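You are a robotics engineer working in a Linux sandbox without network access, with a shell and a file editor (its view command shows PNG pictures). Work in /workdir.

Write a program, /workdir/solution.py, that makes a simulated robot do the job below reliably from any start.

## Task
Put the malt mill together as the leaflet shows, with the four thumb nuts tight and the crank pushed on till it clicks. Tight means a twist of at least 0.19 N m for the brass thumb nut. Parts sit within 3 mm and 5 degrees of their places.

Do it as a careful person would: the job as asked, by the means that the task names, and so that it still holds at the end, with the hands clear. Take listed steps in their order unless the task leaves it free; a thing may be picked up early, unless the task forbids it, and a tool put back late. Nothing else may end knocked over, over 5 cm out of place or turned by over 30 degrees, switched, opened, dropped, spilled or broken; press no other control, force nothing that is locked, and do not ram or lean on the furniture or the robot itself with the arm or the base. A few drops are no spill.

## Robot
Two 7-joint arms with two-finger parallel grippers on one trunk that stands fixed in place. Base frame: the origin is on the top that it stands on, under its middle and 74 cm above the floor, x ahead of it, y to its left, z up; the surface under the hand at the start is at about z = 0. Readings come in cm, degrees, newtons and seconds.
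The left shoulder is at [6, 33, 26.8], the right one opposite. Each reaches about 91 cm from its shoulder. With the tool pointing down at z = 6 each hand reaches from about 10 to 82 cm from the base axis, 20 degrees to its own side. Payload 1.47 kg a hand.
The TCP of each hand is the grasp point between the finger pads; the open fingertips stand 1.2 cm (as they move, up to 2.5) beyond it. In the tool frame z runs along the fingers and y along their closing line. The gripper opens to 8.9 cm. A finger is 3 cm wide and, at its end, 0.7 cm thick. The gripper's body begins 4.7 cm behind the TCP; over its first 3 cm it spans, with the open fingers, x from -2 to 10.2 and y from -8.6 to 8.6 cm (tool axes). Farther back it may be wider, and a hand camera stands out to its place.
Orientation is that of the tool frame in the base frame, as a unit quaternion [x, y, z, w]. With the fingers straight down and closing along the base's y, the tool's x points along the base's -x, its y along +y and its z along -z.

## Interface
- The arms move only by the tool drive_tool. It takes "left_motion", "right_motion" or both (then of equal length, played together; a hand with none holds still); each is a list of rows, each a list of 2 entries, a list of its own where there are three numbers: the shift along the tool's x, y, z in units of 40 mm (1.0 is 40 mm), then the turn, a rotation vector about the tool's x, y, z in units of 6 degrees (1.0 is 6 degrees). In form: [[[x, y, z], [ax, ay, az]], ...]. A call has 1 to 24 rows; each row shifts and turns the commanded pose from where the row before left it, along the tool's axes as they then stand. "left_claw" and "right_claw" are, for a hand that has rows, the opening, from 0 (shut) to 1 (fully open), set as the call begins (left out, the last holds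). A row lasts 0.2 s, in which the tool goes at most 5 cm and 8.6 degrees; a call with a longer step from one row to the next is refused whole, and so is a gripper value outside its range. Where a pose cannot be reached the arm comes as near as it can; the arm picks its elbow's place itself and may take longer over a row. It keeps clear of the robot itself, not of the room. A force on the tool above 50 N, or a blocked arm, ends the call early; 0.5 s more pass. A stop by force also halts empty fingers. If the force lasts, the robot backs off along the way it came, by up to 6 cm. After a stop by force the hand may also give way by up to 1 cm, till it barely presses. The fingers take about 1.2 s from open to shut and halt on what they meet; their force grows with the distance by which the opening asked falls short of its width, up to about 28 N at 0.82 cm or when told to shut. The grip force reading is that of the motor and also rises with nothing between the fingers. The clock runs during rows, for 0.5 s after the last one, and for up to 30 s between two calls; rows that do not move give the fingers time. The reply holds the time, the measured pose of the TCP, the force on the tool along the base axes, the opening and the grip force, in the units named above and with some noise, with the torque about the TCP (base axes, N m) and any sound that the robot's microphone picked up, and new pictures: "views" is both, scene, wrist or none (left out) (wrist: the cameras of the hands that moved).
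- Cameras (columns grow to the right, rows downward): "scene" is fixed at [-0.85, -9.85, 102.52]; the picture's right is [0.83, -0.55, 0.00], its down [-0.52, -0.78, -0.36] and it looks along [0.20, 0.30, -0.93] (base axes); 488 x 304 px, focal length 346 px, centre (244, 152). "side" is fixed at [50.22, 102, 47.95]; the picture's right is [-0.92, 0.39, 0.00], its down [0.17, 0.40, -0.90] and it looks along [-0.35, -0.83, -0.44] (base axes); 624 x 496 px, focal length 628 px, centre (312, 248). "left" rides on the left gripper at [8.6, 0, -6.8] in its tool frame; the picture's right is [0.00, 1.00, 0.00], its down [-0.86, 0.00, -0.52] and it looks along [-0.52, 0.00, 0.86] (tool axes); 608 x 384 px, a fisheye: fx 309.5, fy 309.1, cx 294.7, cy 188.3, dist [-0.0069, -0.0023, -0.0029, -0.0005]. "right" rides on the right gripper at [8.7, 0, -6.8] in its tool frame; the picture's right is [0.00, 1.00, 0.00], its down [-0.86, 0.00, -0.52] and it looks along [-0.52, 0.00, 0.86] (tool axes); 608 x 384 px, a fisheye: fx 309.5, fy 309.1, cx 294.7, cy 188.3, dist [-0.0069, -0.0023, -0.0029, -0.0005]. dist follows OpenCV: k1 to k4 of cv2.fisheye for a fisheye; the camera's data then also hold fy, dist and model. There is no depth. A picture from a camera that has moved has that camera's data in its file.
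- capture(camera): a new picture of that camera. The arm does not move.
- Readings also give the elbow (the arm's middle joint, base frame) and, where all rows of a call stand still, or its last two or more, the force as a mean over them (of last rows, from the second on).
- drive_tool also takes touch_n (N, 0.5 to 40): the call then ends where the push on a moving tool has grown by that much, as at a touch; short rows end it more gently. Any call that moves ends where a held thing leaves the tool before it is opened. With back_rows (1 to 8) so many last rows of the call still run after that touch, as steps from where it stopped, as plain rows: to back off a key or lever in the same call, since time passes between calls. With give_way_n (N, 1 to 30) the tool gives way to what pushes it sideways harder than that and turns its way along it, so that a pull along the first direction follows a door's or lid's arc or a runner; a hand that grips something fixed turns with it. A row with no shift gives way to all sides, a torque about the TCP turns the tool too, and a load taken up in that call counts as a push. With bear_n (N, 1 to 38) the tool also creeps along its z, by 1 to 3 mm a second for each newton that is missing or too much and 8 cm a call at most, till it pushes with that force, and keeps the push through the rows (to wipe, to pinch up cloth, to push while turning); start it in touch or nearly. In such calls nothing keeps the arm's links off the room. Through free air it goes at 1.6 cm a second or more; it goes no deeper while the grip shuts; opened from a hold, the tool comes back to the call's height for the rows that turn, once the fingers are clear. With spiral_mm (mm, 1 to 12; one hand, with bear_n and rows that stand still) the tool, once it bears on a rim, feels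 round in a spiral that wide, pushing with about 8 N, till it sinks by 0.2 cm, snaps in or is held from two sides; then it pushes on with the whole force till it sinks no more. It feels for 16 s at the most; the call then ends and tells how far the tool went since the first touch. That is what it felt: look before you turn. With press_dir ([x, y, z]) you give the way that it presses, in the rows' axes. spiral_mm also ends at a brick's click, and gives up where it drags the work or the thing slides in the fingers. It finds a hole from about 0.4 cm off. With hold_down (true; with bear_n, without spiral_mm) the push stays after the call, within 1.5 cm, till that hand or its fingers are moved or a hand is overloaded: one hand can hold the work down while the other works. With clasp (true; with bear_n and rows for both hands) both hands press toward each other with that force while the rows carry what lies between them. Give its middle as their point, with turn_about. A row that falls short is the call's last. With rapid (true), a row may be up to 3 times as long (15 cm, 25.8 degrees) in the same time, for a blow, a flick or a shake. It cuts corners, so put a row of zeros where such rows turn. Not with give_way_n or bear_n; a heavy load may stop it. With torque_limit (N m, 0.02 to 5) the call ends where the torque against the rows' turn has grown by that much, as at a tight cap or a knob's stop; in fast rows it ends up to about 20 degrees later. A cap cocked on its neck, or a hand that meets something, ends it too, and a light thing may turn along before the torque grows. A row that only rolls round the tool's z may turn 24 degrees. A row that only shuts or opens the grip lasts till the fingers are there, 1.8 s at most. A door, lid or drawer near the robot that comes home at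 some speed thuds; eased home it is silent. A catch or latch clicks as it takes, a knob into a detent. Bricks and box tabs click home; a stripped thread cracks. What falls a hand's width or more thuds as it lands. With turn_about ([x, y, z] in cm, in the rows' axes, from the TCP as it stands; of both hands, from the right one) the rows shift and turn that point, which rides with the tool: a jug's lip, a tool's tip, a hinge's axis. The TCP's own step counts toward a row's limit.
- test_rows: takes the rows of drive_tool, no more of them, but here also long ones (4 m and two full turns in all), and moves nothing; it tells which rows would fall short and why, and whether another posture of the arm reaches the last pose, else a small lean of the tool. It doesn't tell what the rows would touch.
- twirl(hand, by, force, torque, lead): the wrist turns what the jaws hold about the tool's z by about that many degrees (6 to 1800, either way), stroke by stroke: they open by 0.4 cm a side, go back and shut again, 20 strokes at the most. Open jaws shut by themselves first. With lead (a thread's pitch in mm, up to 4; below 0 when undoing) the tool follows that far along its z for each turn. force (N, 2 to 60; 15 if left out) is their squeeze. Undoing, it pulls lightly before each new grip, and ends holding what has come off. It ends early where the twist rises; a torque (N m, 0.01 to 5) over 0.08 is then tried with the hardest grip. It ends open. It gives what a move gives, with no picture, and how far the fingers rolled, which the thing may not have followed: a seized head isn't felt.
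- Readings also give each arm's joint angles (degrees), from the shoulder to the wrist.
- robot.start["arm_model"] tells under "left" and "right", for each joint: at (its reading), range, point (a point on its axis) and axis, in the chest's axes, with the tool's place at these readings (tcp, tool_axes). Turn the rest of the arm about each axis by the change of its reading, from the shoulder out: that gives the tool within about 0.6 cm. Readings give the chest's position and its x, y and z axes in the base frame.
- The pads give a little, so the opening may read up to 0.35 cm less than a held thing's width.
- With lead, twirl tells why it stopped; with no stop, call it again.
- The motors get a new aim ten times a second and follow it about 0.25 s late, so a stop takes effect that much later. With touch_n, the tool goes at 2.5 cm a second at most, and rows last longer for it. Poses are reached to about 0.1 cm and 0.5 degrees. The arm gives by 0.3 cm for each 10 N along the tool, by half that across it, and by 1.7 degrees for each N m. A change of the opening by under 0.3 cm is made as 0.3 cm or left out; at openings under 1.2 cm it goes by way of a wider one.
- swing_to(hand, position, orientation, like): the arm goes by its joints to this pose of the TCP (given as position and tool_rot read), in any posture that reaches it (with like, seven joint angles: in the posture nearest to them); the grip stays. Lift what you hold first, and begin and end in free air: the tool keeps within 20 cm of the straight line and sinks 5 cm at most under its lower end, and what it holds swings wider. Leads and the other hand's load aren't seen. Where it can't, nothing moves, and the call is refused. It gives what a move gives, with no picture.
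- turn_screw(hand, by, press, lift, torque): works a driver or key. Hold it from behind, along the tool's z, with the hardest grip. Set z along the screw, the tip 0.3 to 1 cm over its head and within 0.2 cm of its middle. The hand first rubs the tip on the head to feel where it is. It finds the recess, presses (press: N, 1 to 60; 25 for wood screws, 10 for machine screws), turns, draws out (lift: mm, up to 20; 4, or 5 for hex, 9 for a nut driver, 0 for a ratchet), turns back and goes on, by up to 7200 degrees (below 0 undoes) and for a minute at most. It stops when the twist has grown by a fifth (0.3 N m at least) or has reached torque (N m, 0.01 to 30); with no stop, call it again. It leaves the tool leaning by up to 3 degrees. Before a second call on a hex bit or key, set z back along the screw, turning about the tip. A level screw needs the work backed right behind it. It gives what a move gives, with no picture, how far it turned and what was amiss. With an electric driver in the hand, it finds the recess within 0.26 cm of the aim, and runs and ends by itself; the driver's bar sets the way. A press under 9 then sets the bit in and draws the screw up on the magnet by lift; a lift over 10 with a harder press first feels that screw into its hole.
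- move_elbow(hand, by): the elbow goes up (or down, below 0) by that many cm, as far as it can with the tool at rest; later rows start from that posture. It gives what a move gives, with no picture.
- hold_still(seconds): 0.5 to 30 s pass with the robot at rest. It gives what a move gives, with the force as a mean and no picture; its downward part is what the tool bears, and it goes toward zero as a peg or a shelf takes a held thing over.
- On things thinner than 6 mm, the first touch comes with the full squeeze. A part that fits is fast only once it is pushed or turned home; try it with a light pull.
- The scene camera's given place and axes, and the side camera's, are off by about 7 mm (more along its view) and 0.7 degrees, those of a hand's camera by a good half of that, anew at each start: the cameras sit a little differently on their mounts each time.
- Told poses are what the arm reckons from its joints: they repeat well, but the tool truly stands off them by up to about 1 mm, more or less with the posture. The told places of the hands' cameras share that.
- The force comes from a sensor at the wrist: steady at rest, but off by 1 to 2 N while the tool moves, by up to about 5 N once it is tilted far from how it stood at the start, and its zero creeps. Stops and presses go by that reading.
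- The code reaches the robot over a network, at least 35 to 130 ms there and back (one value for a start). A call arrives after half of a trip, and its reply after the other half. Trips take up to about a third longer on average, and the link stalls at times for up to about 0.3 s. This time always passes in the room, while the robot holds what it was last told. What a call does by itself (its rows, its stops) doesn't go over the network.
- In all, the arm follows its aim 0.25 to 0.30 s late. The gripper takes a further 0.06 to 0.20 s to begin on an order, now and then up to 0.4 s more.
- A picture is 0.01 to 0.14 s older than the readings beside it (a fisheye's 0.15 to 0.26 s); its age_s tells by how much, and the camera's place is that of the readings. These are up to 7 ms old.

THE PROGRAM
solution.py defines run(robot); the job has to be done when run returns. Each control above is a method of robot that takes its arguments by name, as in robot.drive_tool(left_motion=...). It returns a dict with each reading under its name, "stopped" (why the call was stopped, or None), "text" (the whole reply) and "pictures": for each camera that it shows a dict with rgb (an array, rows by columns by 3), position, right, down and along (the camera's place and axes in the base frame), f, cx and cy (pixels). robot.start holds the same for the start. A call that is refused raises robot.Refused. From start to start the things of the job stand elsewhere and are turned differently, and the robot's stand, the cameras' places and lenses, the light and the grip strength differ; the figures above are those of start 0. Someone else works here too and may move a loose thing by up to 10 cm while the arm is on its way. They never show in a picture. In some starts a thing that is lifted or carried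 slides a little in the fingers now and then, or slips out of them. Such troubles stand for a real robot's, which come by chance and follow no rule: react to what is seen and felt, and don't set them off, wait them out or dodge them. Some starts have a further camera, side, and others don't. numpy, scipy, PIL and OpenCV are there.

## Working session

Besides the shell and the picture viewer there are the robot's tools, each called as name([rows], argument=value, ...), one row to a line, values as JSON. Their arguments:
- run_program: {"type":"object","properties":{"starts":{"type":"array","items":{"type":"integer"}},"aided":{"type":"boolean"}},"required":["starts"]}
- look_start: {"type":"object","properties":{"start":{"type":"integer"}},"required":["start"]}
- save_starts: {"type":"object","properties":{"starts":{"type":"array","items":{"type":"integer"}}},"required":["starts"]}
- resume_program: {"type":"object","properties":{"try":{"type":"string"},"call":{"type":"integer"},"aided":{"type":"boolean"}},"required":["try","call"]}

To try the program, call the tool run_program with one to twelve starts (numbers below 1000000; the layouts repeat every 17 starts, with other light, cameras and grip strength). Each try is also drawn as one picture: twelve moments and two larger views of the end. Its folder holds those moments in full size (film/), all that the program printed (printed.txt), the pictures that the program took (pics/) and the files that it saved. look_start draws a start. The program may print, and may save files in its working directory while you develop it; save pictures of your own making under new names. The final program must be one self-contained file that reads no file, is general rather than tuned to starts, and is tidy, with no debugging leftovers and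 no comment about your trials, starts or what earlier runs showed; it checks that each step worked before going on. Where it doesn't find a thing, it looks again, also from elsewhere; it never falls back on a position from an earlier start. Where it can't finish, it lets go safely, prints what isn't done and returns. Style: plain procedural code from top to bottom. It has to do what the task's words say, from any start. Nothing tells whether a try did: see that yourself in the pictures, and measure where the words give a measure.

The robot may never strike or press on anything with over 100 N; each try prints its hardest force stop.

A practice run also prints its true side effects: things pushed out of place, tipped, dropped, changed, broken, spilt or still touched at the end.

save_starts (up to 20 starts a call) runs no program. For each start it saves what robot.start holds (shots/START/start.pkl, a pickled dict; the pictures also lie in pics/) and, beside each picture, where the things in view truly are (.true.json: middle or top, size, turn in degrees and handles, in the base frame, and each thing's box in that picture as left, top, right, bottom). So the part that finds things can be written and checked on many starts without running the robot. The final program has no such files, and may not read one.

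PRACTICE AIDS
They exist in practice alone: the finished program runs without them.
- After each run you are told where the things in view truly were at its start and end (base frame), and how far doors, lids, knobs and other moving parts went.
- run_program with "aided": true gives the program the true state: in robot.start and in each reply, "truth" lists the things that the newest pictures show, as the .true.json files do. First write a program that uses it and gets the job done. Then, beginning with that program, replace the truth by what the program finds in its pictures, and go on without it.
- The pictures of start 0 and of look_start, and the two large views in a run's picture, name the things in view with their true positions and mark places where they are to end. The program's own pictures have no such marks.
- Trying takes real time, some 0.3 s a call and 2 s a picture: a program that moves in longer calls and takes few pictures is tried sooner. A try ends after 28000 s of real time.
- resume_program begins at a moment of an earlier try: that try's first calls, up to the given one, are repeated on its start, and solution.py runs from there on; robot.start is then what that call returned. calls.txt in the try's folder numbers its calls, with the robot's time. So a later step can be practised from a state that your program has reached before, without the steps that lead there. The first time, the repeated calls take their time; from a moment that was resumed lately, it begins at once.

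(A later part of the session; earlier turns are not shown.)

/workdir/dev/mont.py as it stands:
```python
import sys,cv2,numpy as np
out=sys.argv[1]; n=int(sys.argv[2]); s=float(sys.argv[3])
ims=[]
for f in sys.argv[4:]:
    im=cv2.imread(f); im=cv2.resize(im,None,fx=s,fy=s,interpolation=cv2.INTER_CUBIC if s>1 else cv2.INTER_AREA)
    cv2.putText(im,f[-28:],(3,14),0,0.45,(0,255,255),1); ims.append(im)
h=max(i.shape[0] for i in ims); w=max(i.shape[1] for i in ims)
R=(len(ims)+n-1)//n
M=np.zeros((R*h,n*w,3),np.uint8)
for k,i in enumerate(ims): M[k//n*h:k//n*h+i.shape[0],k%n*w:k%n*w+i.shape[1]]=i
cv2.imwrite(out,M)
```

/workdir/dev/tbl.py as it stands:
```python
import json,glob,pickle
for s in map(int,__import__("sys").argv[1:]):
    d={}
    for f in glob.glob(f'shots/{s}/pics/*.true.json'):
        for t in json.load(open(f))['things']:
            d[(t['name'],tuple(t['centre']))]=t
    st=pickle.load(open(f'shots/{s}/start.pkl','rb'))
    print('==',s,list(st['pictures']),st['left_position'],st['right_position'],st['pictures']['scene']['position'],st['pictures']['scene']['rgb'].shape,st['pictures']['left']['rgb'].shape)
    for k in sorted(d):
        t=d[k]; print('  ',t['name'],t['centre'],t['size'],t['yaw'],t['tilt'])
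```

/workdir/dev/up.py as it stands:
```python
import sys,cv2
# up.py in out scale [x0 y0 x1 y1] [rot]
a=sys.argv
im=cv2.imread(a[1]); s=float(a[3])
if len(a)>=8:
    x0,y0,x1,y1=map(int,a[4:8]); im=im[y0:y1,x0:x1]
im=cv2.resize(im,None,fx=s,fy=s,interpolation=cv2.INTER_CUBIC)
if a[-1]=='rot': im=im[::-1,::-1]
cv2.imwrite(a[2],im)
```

```bash
cd /workdir; grep -v "truth" runs/005_start0/printed.txt | cut -c1-260 | head -60; grep -o "{'stopped.*'truth'" runs/005_start0/printed.txt | cut -c1-900; head -5 runs/005_start0/calls.txt | cut -c1-200; cd runs/005_start0/pics; python3 - <<'E'
import cv2,numpy as np
def M(fs,out,n,s):
    ims=[cv2.resize(cv2.imread(f+'.png')[::-1,::-1],None,fx=s,fy=s,interpolation=cv2.INTER_CUBIC) for f in fs]
    while len(ims)%n: ims.append(ims[0]*0)
    im=np.vstack([np.hstack(ims[i:i+n]) for i in range(0,len(ims),n)])
    im=(255*(im/255.)**0.7).astype(np.uint8)
    cv2.imwrite('/workdir/v/'+out,im)
M(['008_right','011_right'],'a.png',1,2.2)
M(['016_right','020_right','025_right','028_right','032_right','036_right'],'b.png',2,1.6)
M(['039_right','044_right','048_right','058_left','063_left','066_left'],'c.png',2,1.6)
E
```

```text
move left [51.19 28.   26.42] err [ 0.01  0.   -0.04] 0.34 None [-29.6, -21.4, 34.0, 135.2, 15.0, 43.7, 175.5] 1.6
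move left [30 55 34] err [-0.03  0.02  0.13] 0.5 None [-41.6, -30.0, -0.8, 126.2, -0.3, 83.4, 137.4] 4.9
t: 4.9
left_position: [29.97, 55.02, 34.13]
left_tool_rot: [0.003, 1.0, 0.001, 0.003]
left_contact_force: [0.4, 0.0, 0.3]
left_ft_torque: [0.01, 0.04, 0.01]
left_finger_gap: 8.88
left_grip_force: 0.0
left_joint angles: [-41.6, -30.0, -0.8, 126.2, -0.3, 83.4, 137.4]
left_elbow: [-1.62, 26.41, 54.8]
right_position: [46.26, 1.04, 29.14]
right_tool_rot: [0.0, 1.0, -0.001, -0.001]
right_contact_force: [0.0, 0.1, 0.0]
right_ft_torque: [-0.01, -0.02, 0.0]
right_finger_gap: 8.88
right_grip_force: 0.0
right_joint angles: [28.6, 9.8, 12.8, 94.8, -2.2, 75.8, -138.2]
right_elbow: [14.19, -27.21, 54.79]
left joints allow a turn about the tool's z of: [360.0, -110.0]
chest position: [0.0, -0.0, 26.8]
chest axes: [[1.0, 0.0001, 0.0], [-0.0001, 1.0, 0.0], [0.0, 0.0, 1.0]]
move right [54.53 10.   25.53] err [ 0.07 -0.05  0.08] 0.32 None [36.7, 24.2, 11.4, 85.6, -22.3, 58.6, -123.5] 6.8
move right [50.1  10.   14.27] err [ 0.04 -0.04  0.07] 0.36 None [38.9, 24.7, 10.4, 103.4, -29.4, 42.0, -112.1] 9.1
move right [40  0 30] err [-0.04  0.01 -0.15] 0.11 None [28.3, -1.2, 15.7, 106.6, 0.3, 74.4, -136.0] 12.6
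move right [41.06 -3.8   9.02] err [-0.05 -0.07 -0.08] 0.11 None [26.0, 9.7, 13.8, 130.5, -3.6, 40.1, -137.5] 14.3
move right [39.14  1.79  7.3 ] err [-0.34  0.24  0.02] 1.18 None [49.1, 22.7, 1.1, 112.7, -9.9, 57.4, -24.5] 18.5
move right [ 40 -10  25] err [ 0.3  -0.11  0.04] 1.18 None [37.0, -11.1, -3.0, 124.9, -0.7, 66.9, -84.8] 21.6
move right [ 25.89 -10.    14.44] err [0.01 0.08 0.02] 0.31 None [51.3, -16.8, -8.8, 147.4, 9.1, 60.7, -142.0] 23.8
move right [ 29.04 -10.    16.93] err [-0.07 -0.04  0.04] 0.43 None [49.2, -4.1, -15.4, 131.3, 15.6, 78.2, -152.5] 26.6
move right [ 23.34 -19.     7.46] err [0.05 0.   0.09] 0.3 None [44.7, -18.8, -15.5, 162.3, 6.6, 53.5, -154.1] 29.1
move right [ 20.64 -18.21   8.1 ] err [ 0.84  0.82 -0.22] 21.09 stopped in row 10 (right hand): the arm was blocked (forearm on something outside); the commanded pose is now the measured one [76.4, -38.4, -39.2, 170.8, -29.1, 50.7, -174.0] 33.8
move right [17.23  8.7   6.24] err [0.19 0.03 0.  ] 0.42 None [175.3, -67.5, -91.5, 130.1, -73.4, 74.5, -136.8] 37.5
move right [30  5 30] err [-0.1   0.14 -0.02] 0.47 None [160.1, -54.1, -68.1, 106.9, -49.1, 97.1, -128.7] 40.6
move right [28.9 16.6 22.7] err [ 0.07  0.04 -0.02] 0.34 None [115.3, 26.0, -60.5, 97.5, 23.5, 70.6, -130.6] 43.3
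move right [33.3 12.2 22.7] err [-0.11  0.07 -0.09] 0.41 None [-5.3, 55.1, 94.2, 99.0, -54.8, 88.5, -175.2] 48.4
move right [34.87 18.17 23.18] err [-0.01 -0.46  0.12] 3.19 None [48.2, 65.9, 62.5, 20.6, -46.5, 125.1, -156.7] 52.3
move right [ 35 -15  30] err [-0.17  0.04 -0.08] 0.38 None [-75.8, 50.7, 131.1, 128.1, -35.8, 90.6, -111.8] 56.0
move left [36.4  36.   11.12] err [ 0.02 -0.02 -0.01] 0.26 None [-31.5, -15.0, 26.6, 150.5, 7.0, 53.0, 168.8] 58.7
move left [30 45 25] err [ 0.   -0.05  0.07] 0.53 None [-36.2, -42.5, 7.6, 148.5, 5.5, 74.0, 148.3] 62.0
move left [37.97 52.98 23.05] err [ 0.02 -0.03 -0.04] 0.29 None [-63.6, -11.0, 29.8, 125.2, 4.9, 74.6, 175.5] 63.6
move left [33.47 50.05 11.4 ] err [0.06 0.04 0.07] 0.12 None [-59.1, -20.0, 28.3, 155.3, 13.7, 43.2, 169.8] 66.0
move left [41.83 52.02 23.05] err [-3.37 -0.59 -2.57] 32.96 stopped in row 9 (left hand): the arm was blocked (upper arm on something outside); the commanded pose is now the measured one [-142.7, -100.0, 53.8, 129.8, 76.9, 129.5, 175.1] 70.3
move left [30 45 25] err [-0.05 -0.03 -0.03] 0.47 None [-133.4, -104.1, 39.7, 140.0, 56.7, 131.6, 170.3] 72.7
move left [20.34 34.11 10.18] err [ 6.45  7.32 10.05] 15.14 None [-127.5, -113.6, 41.2, 150.9, 56.0, 136.5, 175.1] 73.8
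{'stopped': None, 'text': 'right hand would fall short: row 1, 2 (row 1: the arm is stretched; short by 80.0 cm and 0.0 degrees; no clear posture reaches the last pose from here)', 'right hand would fall short': 'row 1, 2 (row 1: the arm is stretched; short by 80.0 cm and 0.0 degrees; no clear posture reaches the last pose from here)', 'truth'
1 1.6 s drive_tool
2 2.7 s hold_still
3 2.7 s capture
4 4.9 s drive_tool
5 6.8 s drive_tool
```

View /workdir/v/a.png

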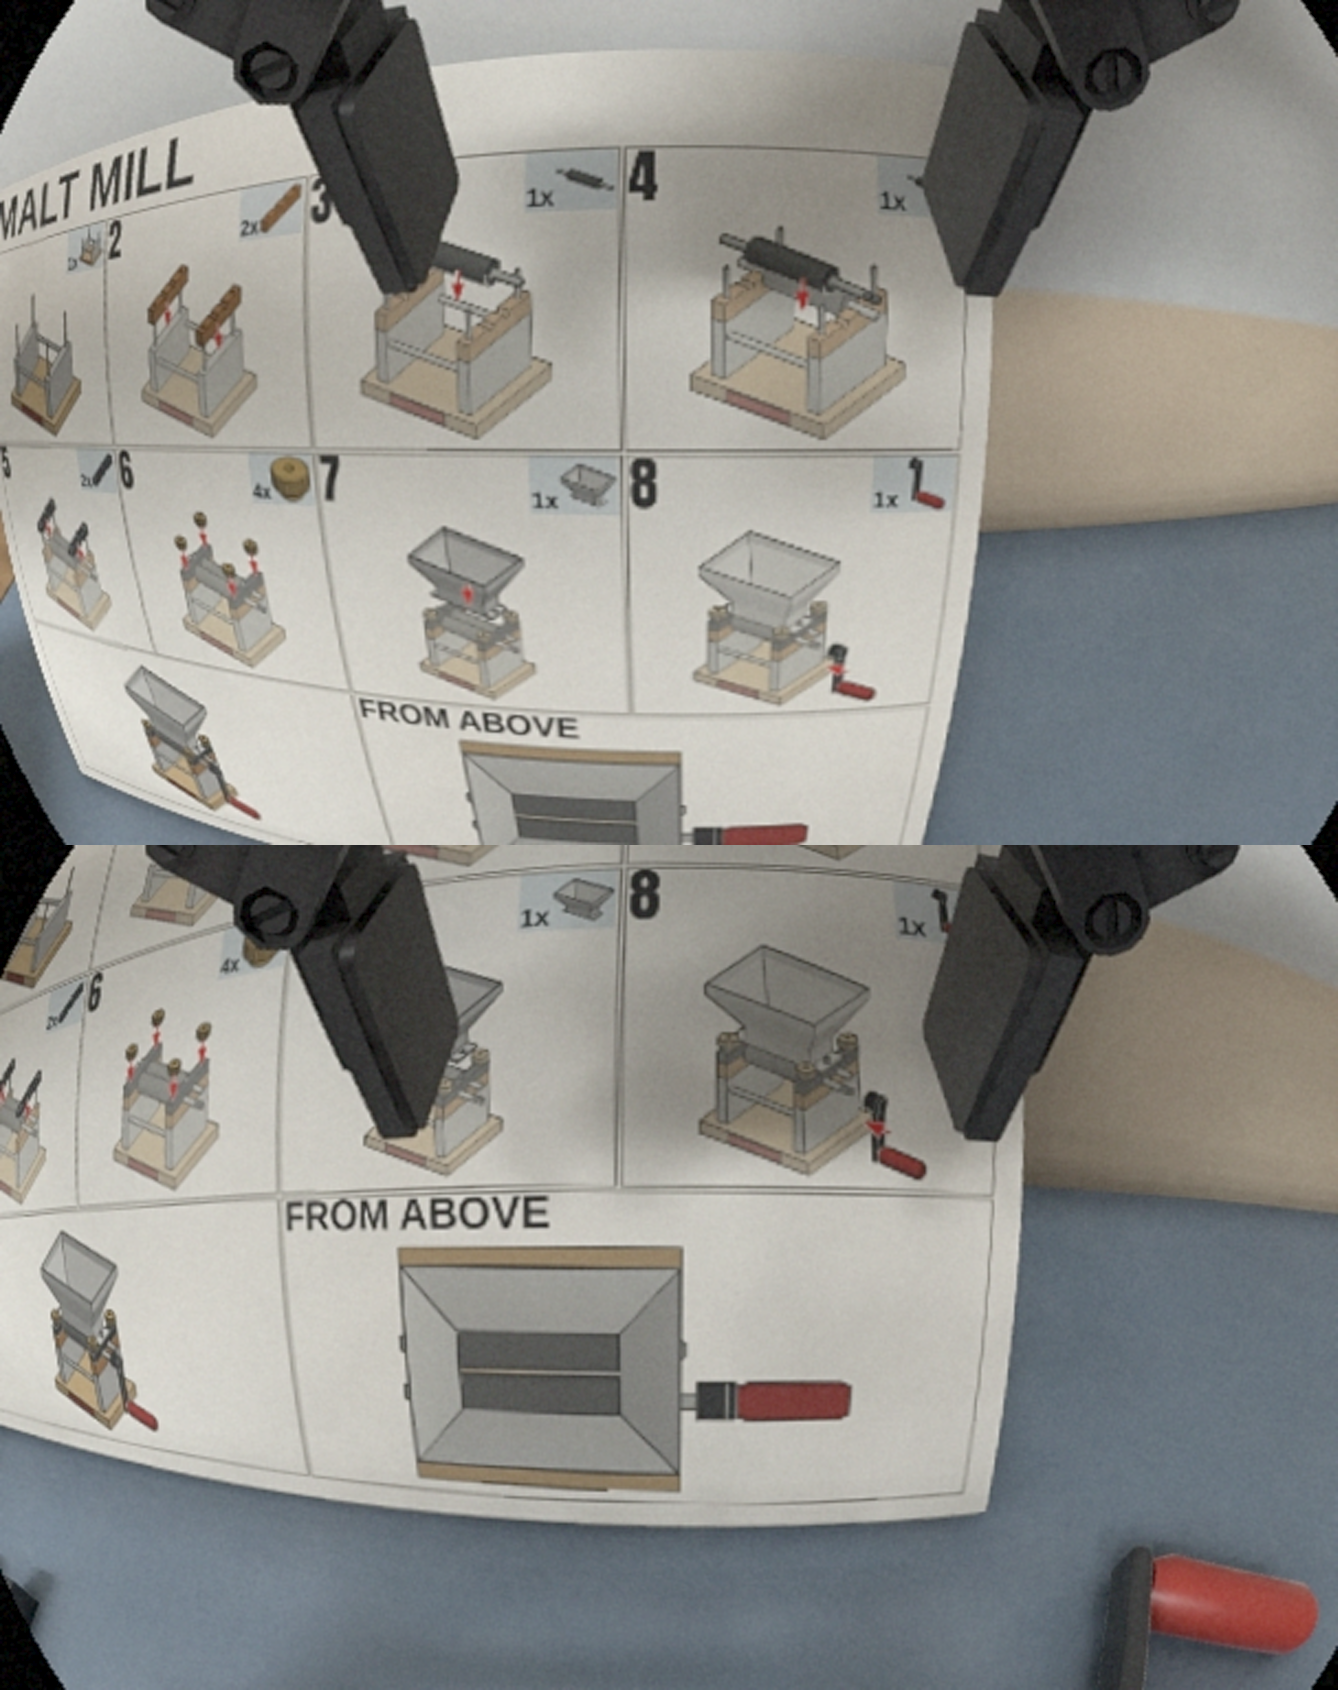

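View /workdir/v/b.png

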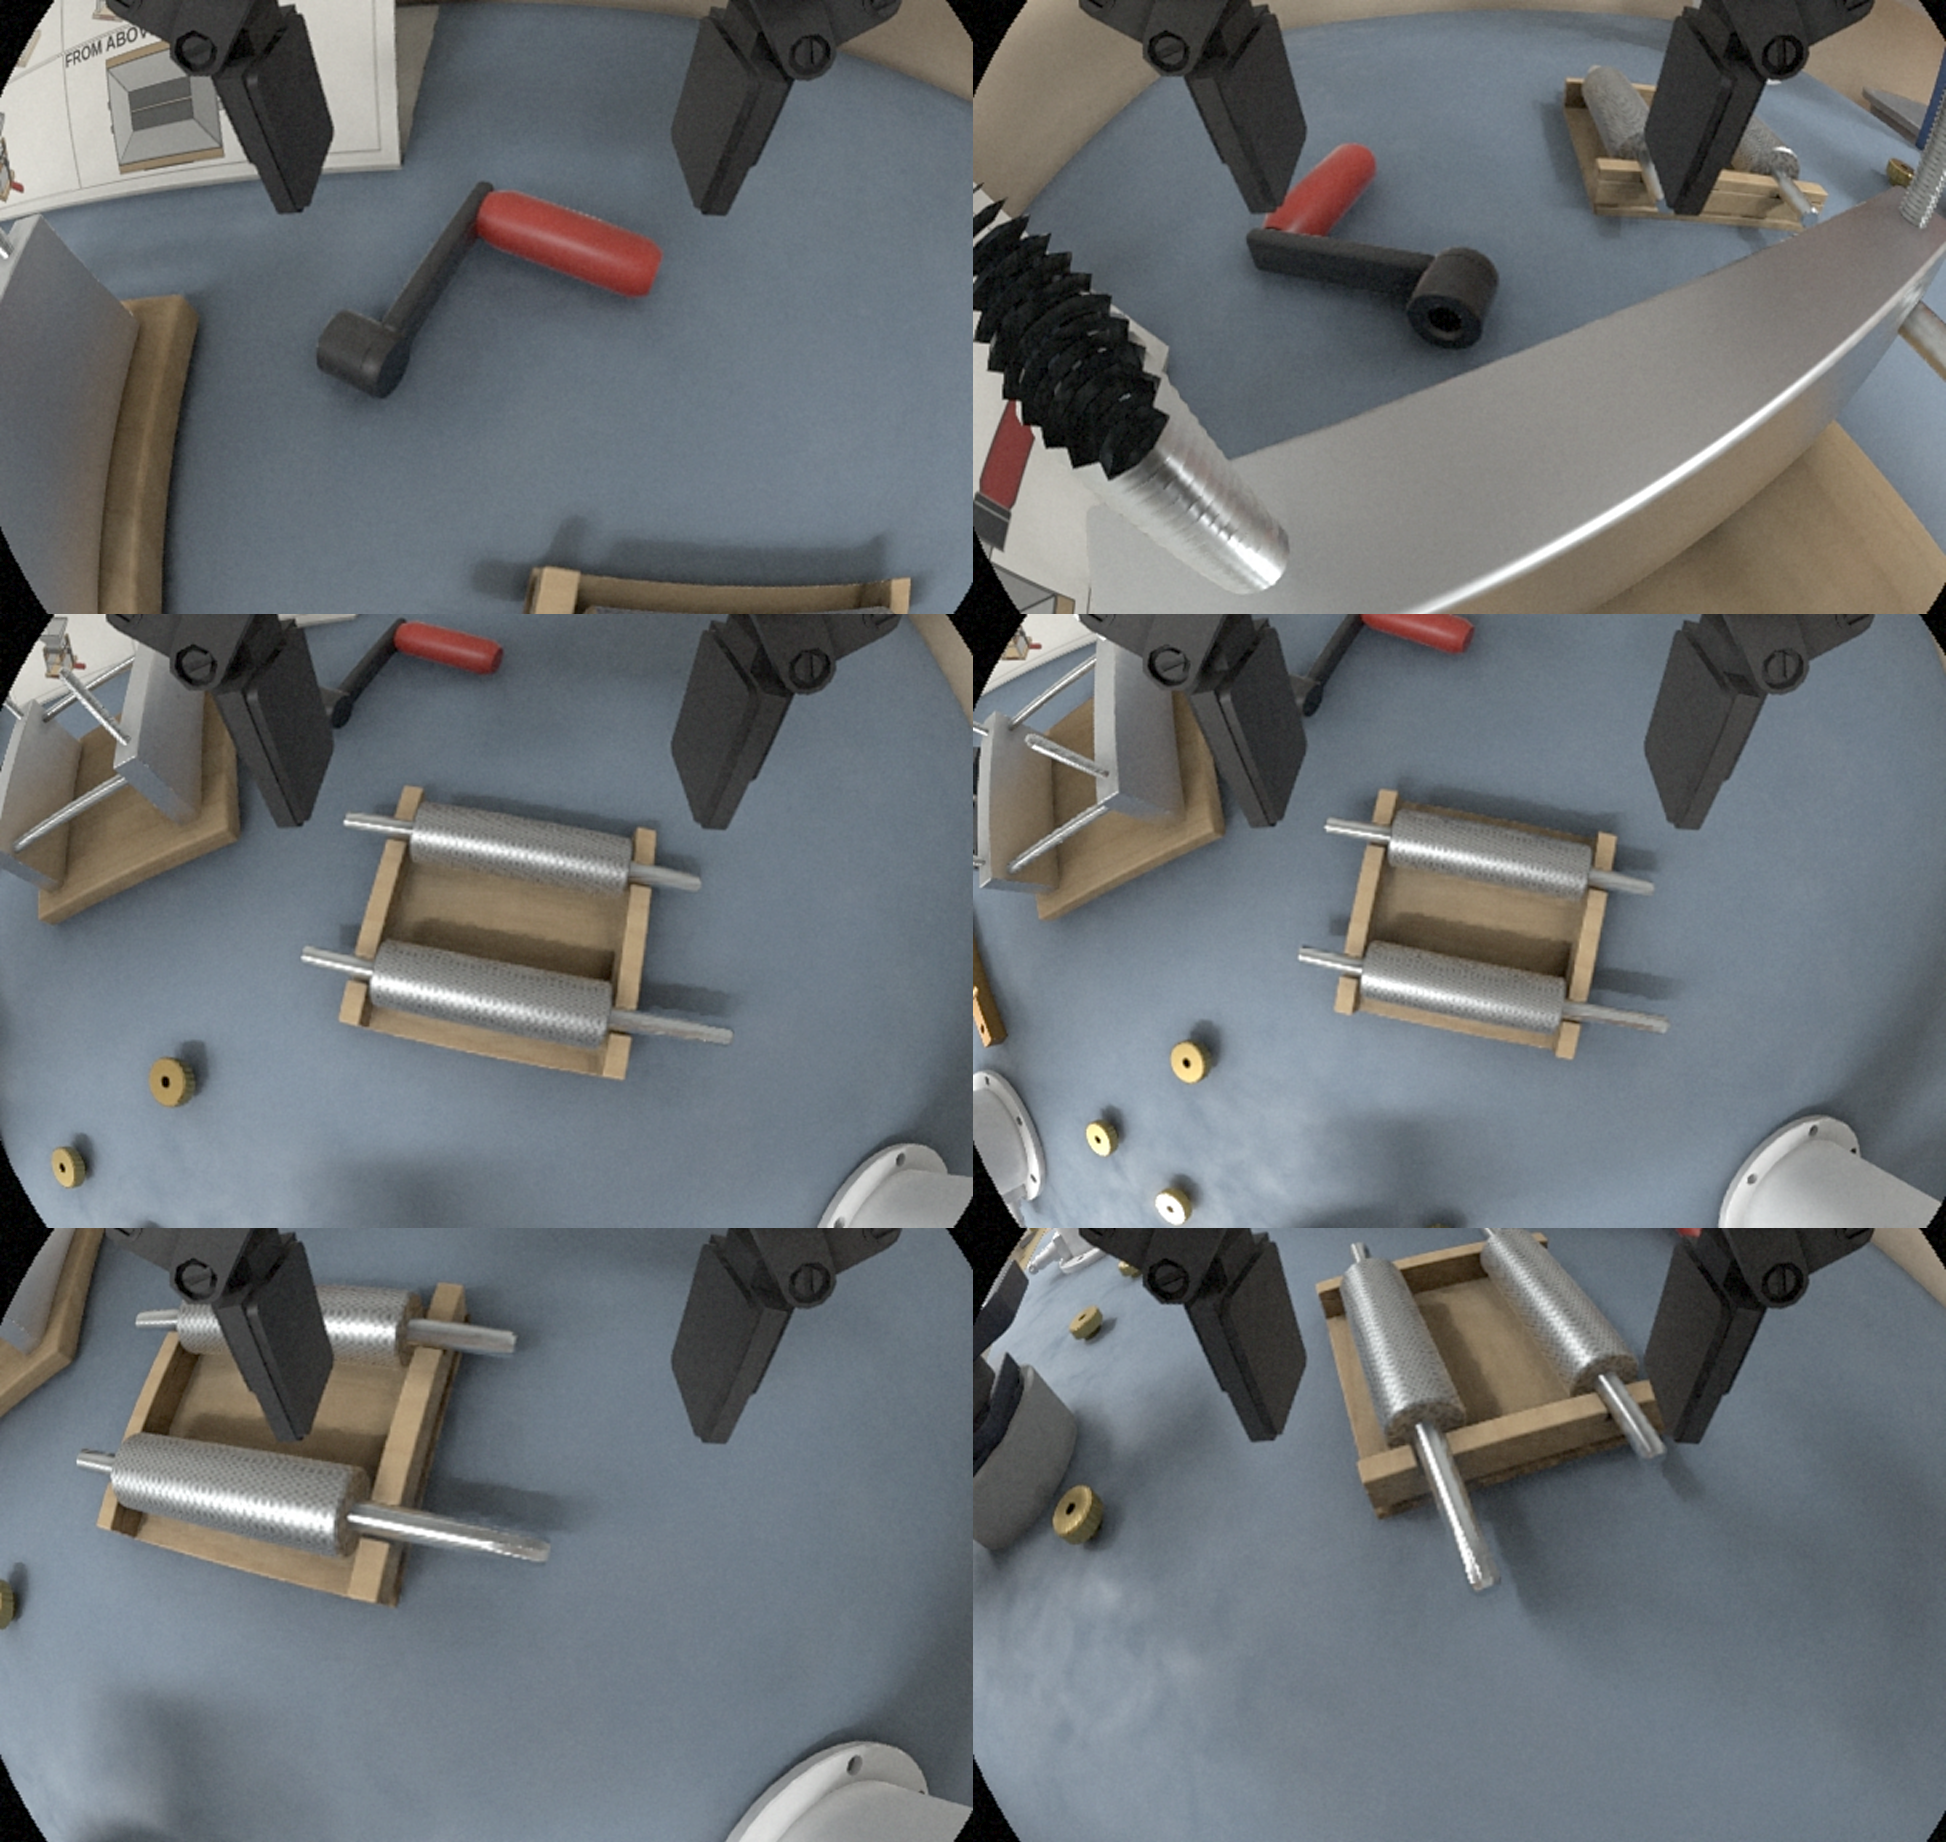

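View /workdir/v/c.png

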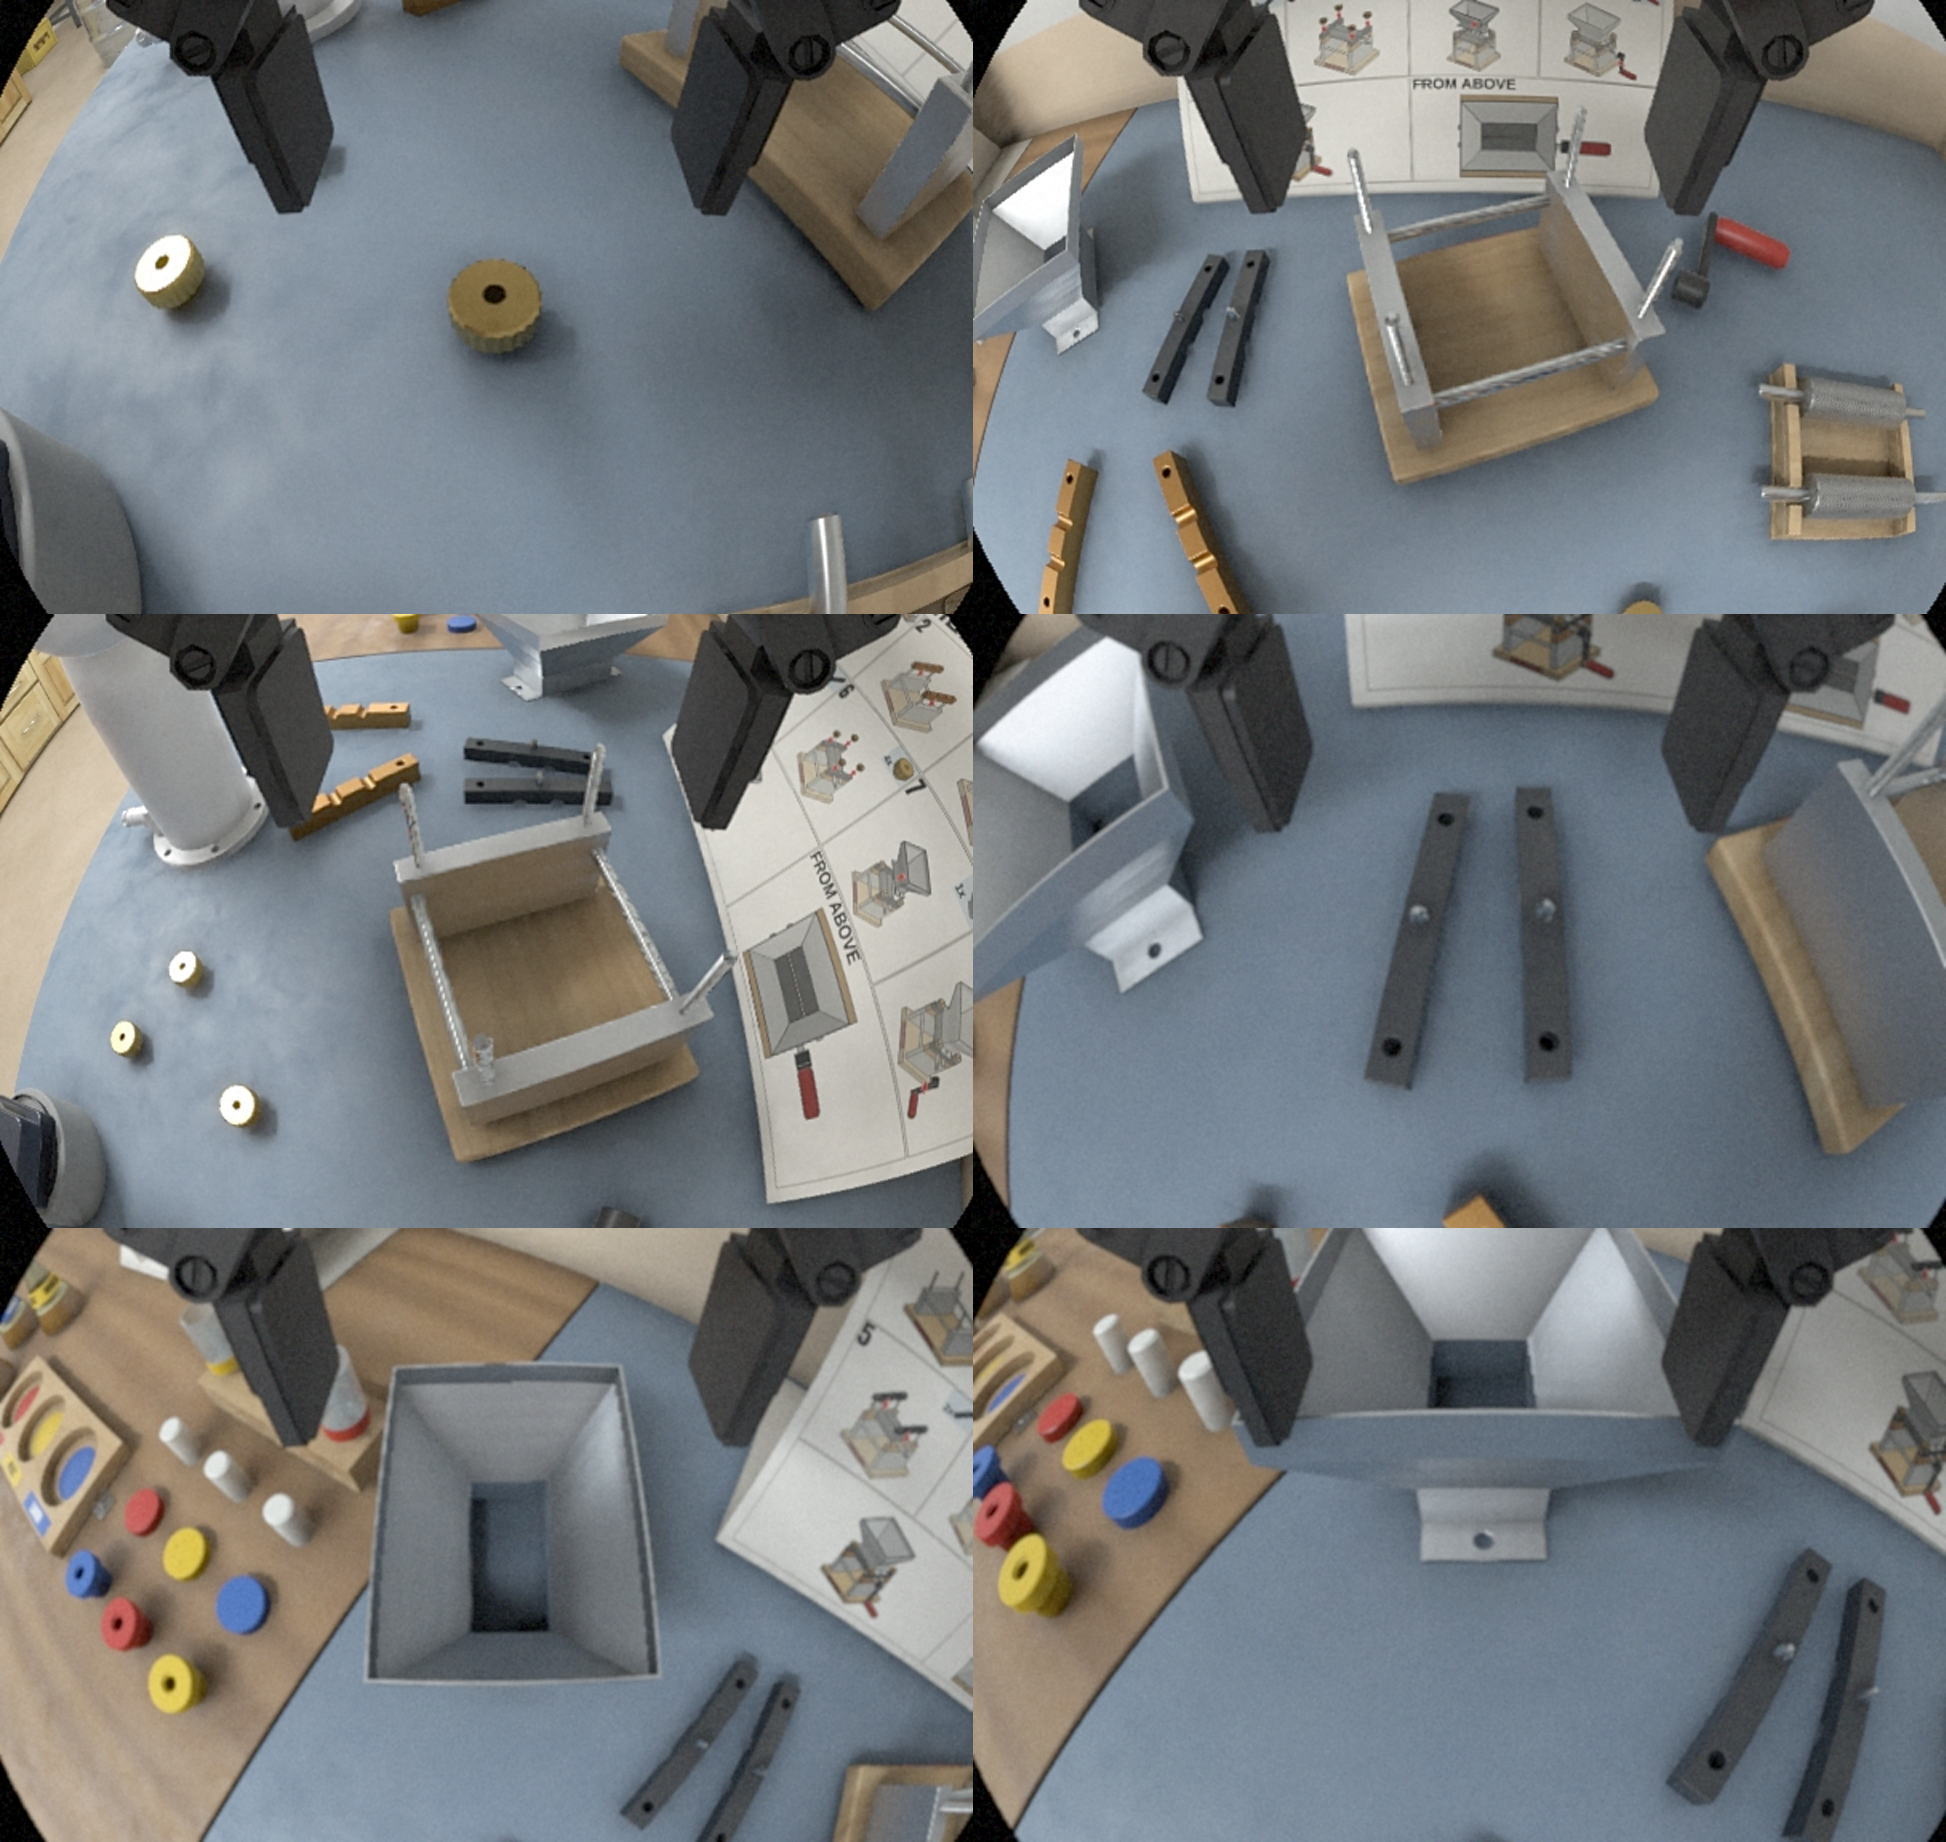

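```bash
cd /workdir; ls runs/005_start0/film; python3 dev/up.py runs/005_start0/pics/036_right.png v/a.png 8 230 100 380 220 rot;  python3 dev/up.py runs/005_start0/pics/020_right.png v/b.png 8 270 150 390 245 rot; python3 dev/up.py runs/005_start0/pics/032_right.png v/c.png 8 250 160 400 230 rot; python3 dev/mont.py v/d.png 2 0.7 v/a.png v/b.png v/c.png
```

```text
00_0s.png
01_7s.png
02_13s.png
03_24s.png
04_29s.png
05_35s.png
06_41s.png
07_48s.png
08_53s.png
09_65s.png
10_70s.png
11_75s.png
```

View /workdir/runs/005_start0/film.png

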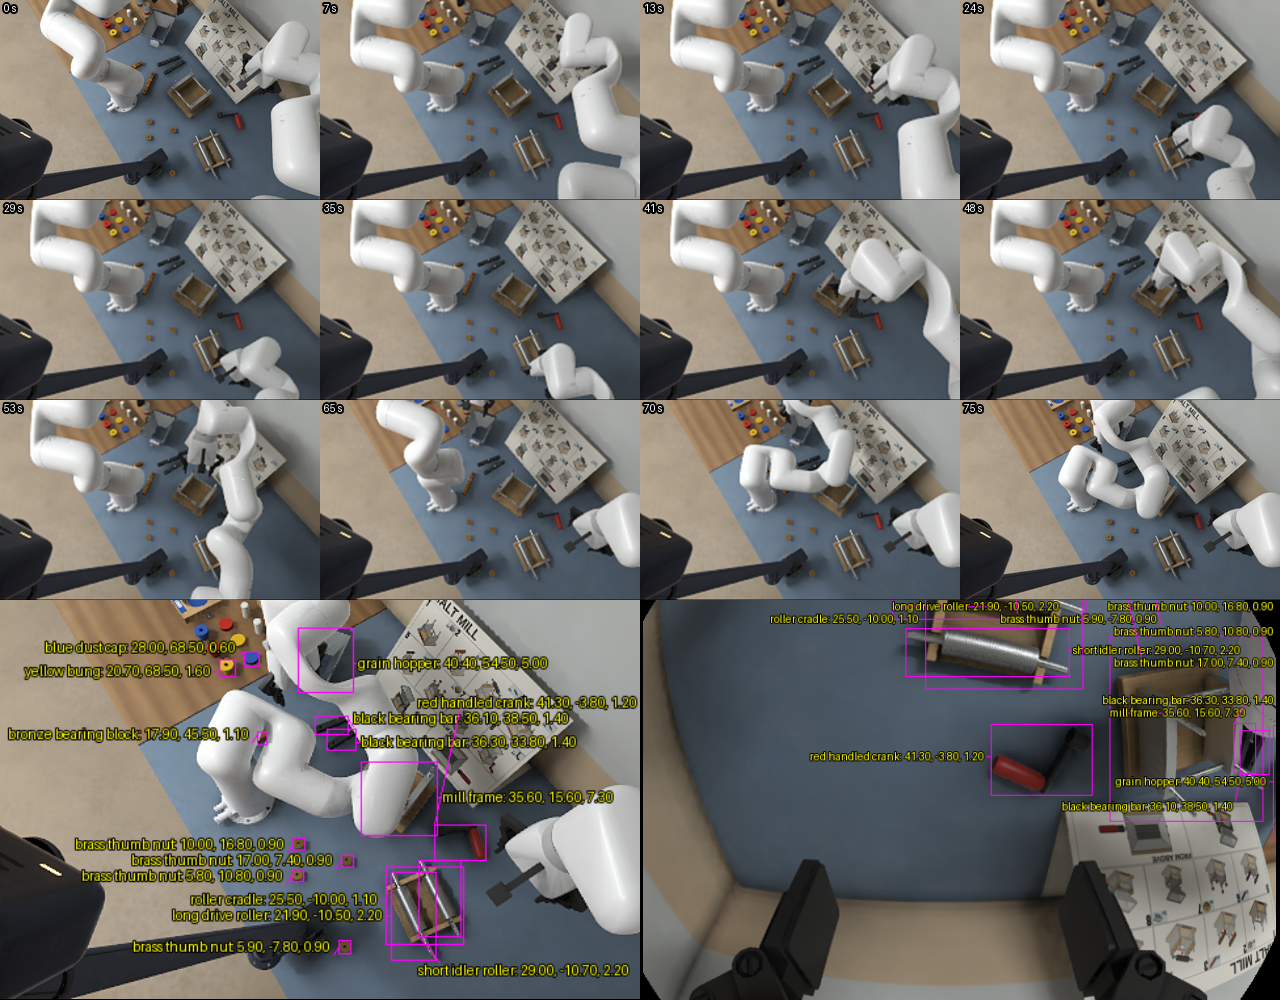

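View /workdir/v/d.png

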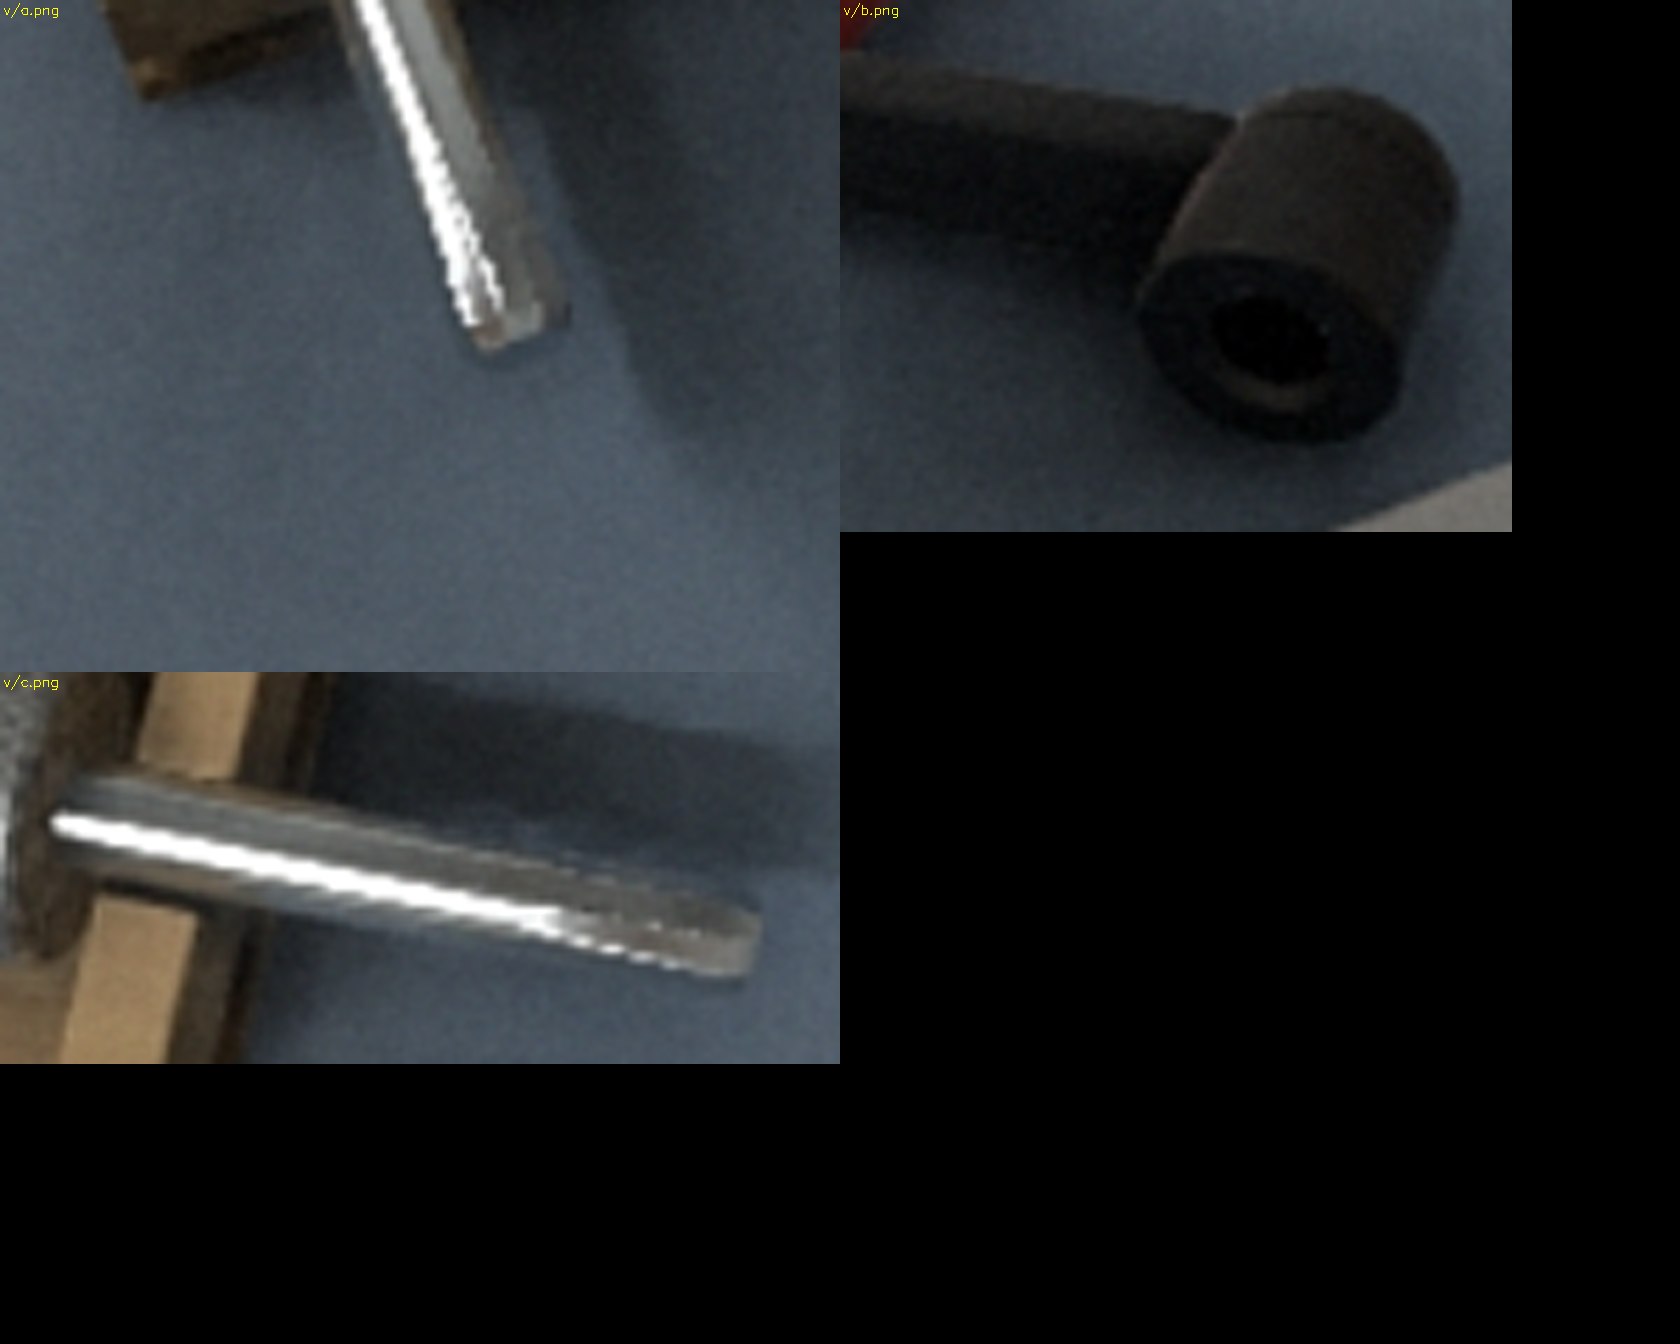

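```bash
cd /workdir
cat > dev/k0.py <<'E'
import pickle,numpy as np
from scipy.spatial.transform import Rotation as Rot
np.set_printoptions(precision=3,suppress=True,linewidth=150)
for s in (0,5):
  st=pickle.load(open(f'shots/{s}/start.pkl','rb'))
  for h in('left','right'):
    m=st['arm_model'][h]
    P=np.array(m['point']);A=np.array(m['axis']);tcp=np.array(m['tcp']);T=np.array(m['tool_axes']).T
    for i in range(7):
        R=Rot.from_rotvec(-A[i]*np.radians(m['at'][i])).as_matrix()
        for j in range(i+1,7):
            P[j]=R@(P[j]-P[i])+P[i]; A[j]=R@A[j]
        tcp=R@(tcp-P[i])+P[i]; T=R@T
    print(h);print(np.hstack([P,A]));print(tcp);print(T)
E
python3 dev/k0.py
```

```text
left
[[ 6.    33.     0.     0.     0.    -1.   ]
 [ 6.    33.     0.     0.     1.     0.   ]
 [ 6.005 33.001 29.302 -0.     0.    -1.   ]
 [11.254 32.999 29.307  0.     1.     0.   ]
 [ 3.519 33.004 63.558 -0.     0.    -1.   ]
 [ 3.519 33.004 63.558 -0.     1.    -0.   ]
 [-4.081 32.997 73.253 -0.    -0.    -1.   ]]
[-4.08  32.994 88.233]
[[-1.  0.  0.]
 [-0. -1.  0.]
 [ 0.  0.  1.]]
right
[[  6.    -33.      0.      0.      0.      1.   ]
 [  6.    -33.      0.     -0.      1.      0.   ]
 [  5.998 -33.003  29.306   0.      0.      1.   ]
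 [ 11.248 -33.     29.305  -0.      1.     -0.   ]
 [  3.496 -32.999  63.563  -0.      0.      1.   ]
 [  3.496 -32.999  63.563  -0.      1.     -0.   ]
 [ -4.097 -32.999  73.261   0.      0.      1.   ]]
[ -4.095 -32.994  88.241]
[[-1.  0.  0.]
 [-0. -1.  0.]
 [ 0.  0.  1.]]
left
[[ 6.    33.     0.     0.     0.    -1.   ]
 [ 6.    33.     0.     0.     1.     0.   ]
 [ 5.997 33.002 29.307  0.    -0.    -1.   ]
 [11.253 32.999 29.299  0.     1.    -0.   ]
 [ 3.505 33.009 63.545 -0.    -0.    -1.   ]
 [ 3.505 33.009 63.545  0.     1.    -0.   ]
 [-4.1   33.01  73.238  0.    -0.    -1.   ]]
[-4.095 33.019 88.218]
[[-1. -0. -0.]
 [ 0. -1.  0.]
 [-0.  0.  1.]]
right
[[  6.    -33.      0.      0.      0.      1.   ]
 [  6.    -33.      0.      0.      1.      0.   ]
 [  5.998 -33.002  29.299  -0.     -0.      1.   ]
 [ 11.252 -33.001  29.3     0.      1.      0.   ]
 [  3.5   -33.004  63.547   0.     -0.      1.   ]
 [  3.5   -33.004  63.547   0.      1.      0.   ]
 [ -4.098 -33.004  73.25    0.     -0.      1.   ]]
[ -4.095 -33.006  88.23 ]
[[-1. -0.  0.]
 [ 0. -1. -0.]
 [ 0. -0.  1.]]
```

```bash
cd /workdir; cat > dev/cam.py <<'E'
import numpy as np, cv2, pickle
def camR(p): return np.array([p['right'],p['down'],p['along']],float).T
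def project(p,X,R=None,C=None):
    if R is None: R=camR(p); C=np.array(p['position'])
    Y=(X-C)@R
    if p.get('model')=='fisheye':
        r=np.hypot(Y[...,0],Y[...,1])+1e-12; th=np.arctan2(r,Y[...,2]); k=p['dist']; t2=th*th
        d=th*(1+t2*(k[0]+t2*(k[1]+t2*(k[2]+t2*k[3]))))/r
        d=np.where(th>1.3,1e3,d)
        return np.stack([p['cx']+p['f']*d*Y[...,0],p['cy']+p['fy']*d*Y[...,1]],-1)
    z=np.where(Y[...,2]>1e-3,Y[...,2],1e-3)
    return np.stack([p['cx']+p['f']*Y[...,0]/z,p['cy']+p['f']*Y[...,1]/z],-1)
def rays(p,uv,R=None):
    if R is None: R=camR(p)
    uv=np.asarray(uv,float)
    x=(uv[...,0]-p['cx'])/p['f']; y=(uv[...,1]-p['cy'])/p.get('fy',p['f'])
    if p.get('model')=='fisheye':
        d=np.hypot(x,y)+1e-12; th=d.copy(); k=p['dist']
        for _ in range(6):
            t2=th*th; th=d/(1+t2*(k[0]+t2*(k[1]+t2*(k[2]+t2*k[3]))))
        v=np.stack([np.sin(th)*x/d,np.sin(th)*y/d,np.cos(th)],-1)
    else:
        v=np.stack([x,y,np.ones_like(x)],-1); v/=np.linalg.norm(v,axis=-1,keepdims=True)
    return v@R.T
def topview(p,x0,x1,y0,y1,s,z=0):
    xs=np.arange(x1,x0,-1/s); ys=np.arange(y1,y0,-1/s)
    X=np.stack(list(np.meshgrid(xs,ys,indexing='ij'))+[np.full((len(xs),len(ys)),z)],-1)
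    uv=project(p,X).astype(np.float32)
    return cv2.remap(p['rgb'][...,::-1],uv[...,0],uv[...,1],cv2.INTER_LINEAR)
E
cat > dev/t1.py <<'E'
import sys; sys.path.insert(0,'dev')
from cam import *
ims=[]
for s in (7,8,9,13,17,25):
    st=pickle.load(open(f'shots/{s}/start.pkl','rb'))
    im=topview(st['pictures']['scene'],-40,90,-80,100,4)
    for x in range(-40,90,10): cv2.line(im,(0,(90-x)*4),(8,(90-x)*4),(0,255,255),1); cv2.putText(im,str(x),(8,(90-x)*4+4),0,0.35,(0,255,255))
    for y in range(-80,100,10): cv2.line(im,((100-y)*4,0),((100-y)*4,8),(0,255,255),1); cv2.putText(im,str(y),((100-y)*4-8,18),0,0.35,(0,255,255))
    for x in range(-40,90,10):
        for y in range(-80,100,10): cv2.circle(im,((100-y)*4,(90-x)*4),1,(0,255,255),-1)
    ims.append(im)
cv2.imwrite('v/a.png',np.vstack([np.hstack(ims[i:i+2]) for i in (0,2,4)]))
E
python3 dev/t1.py
```

```text
(no output)
```

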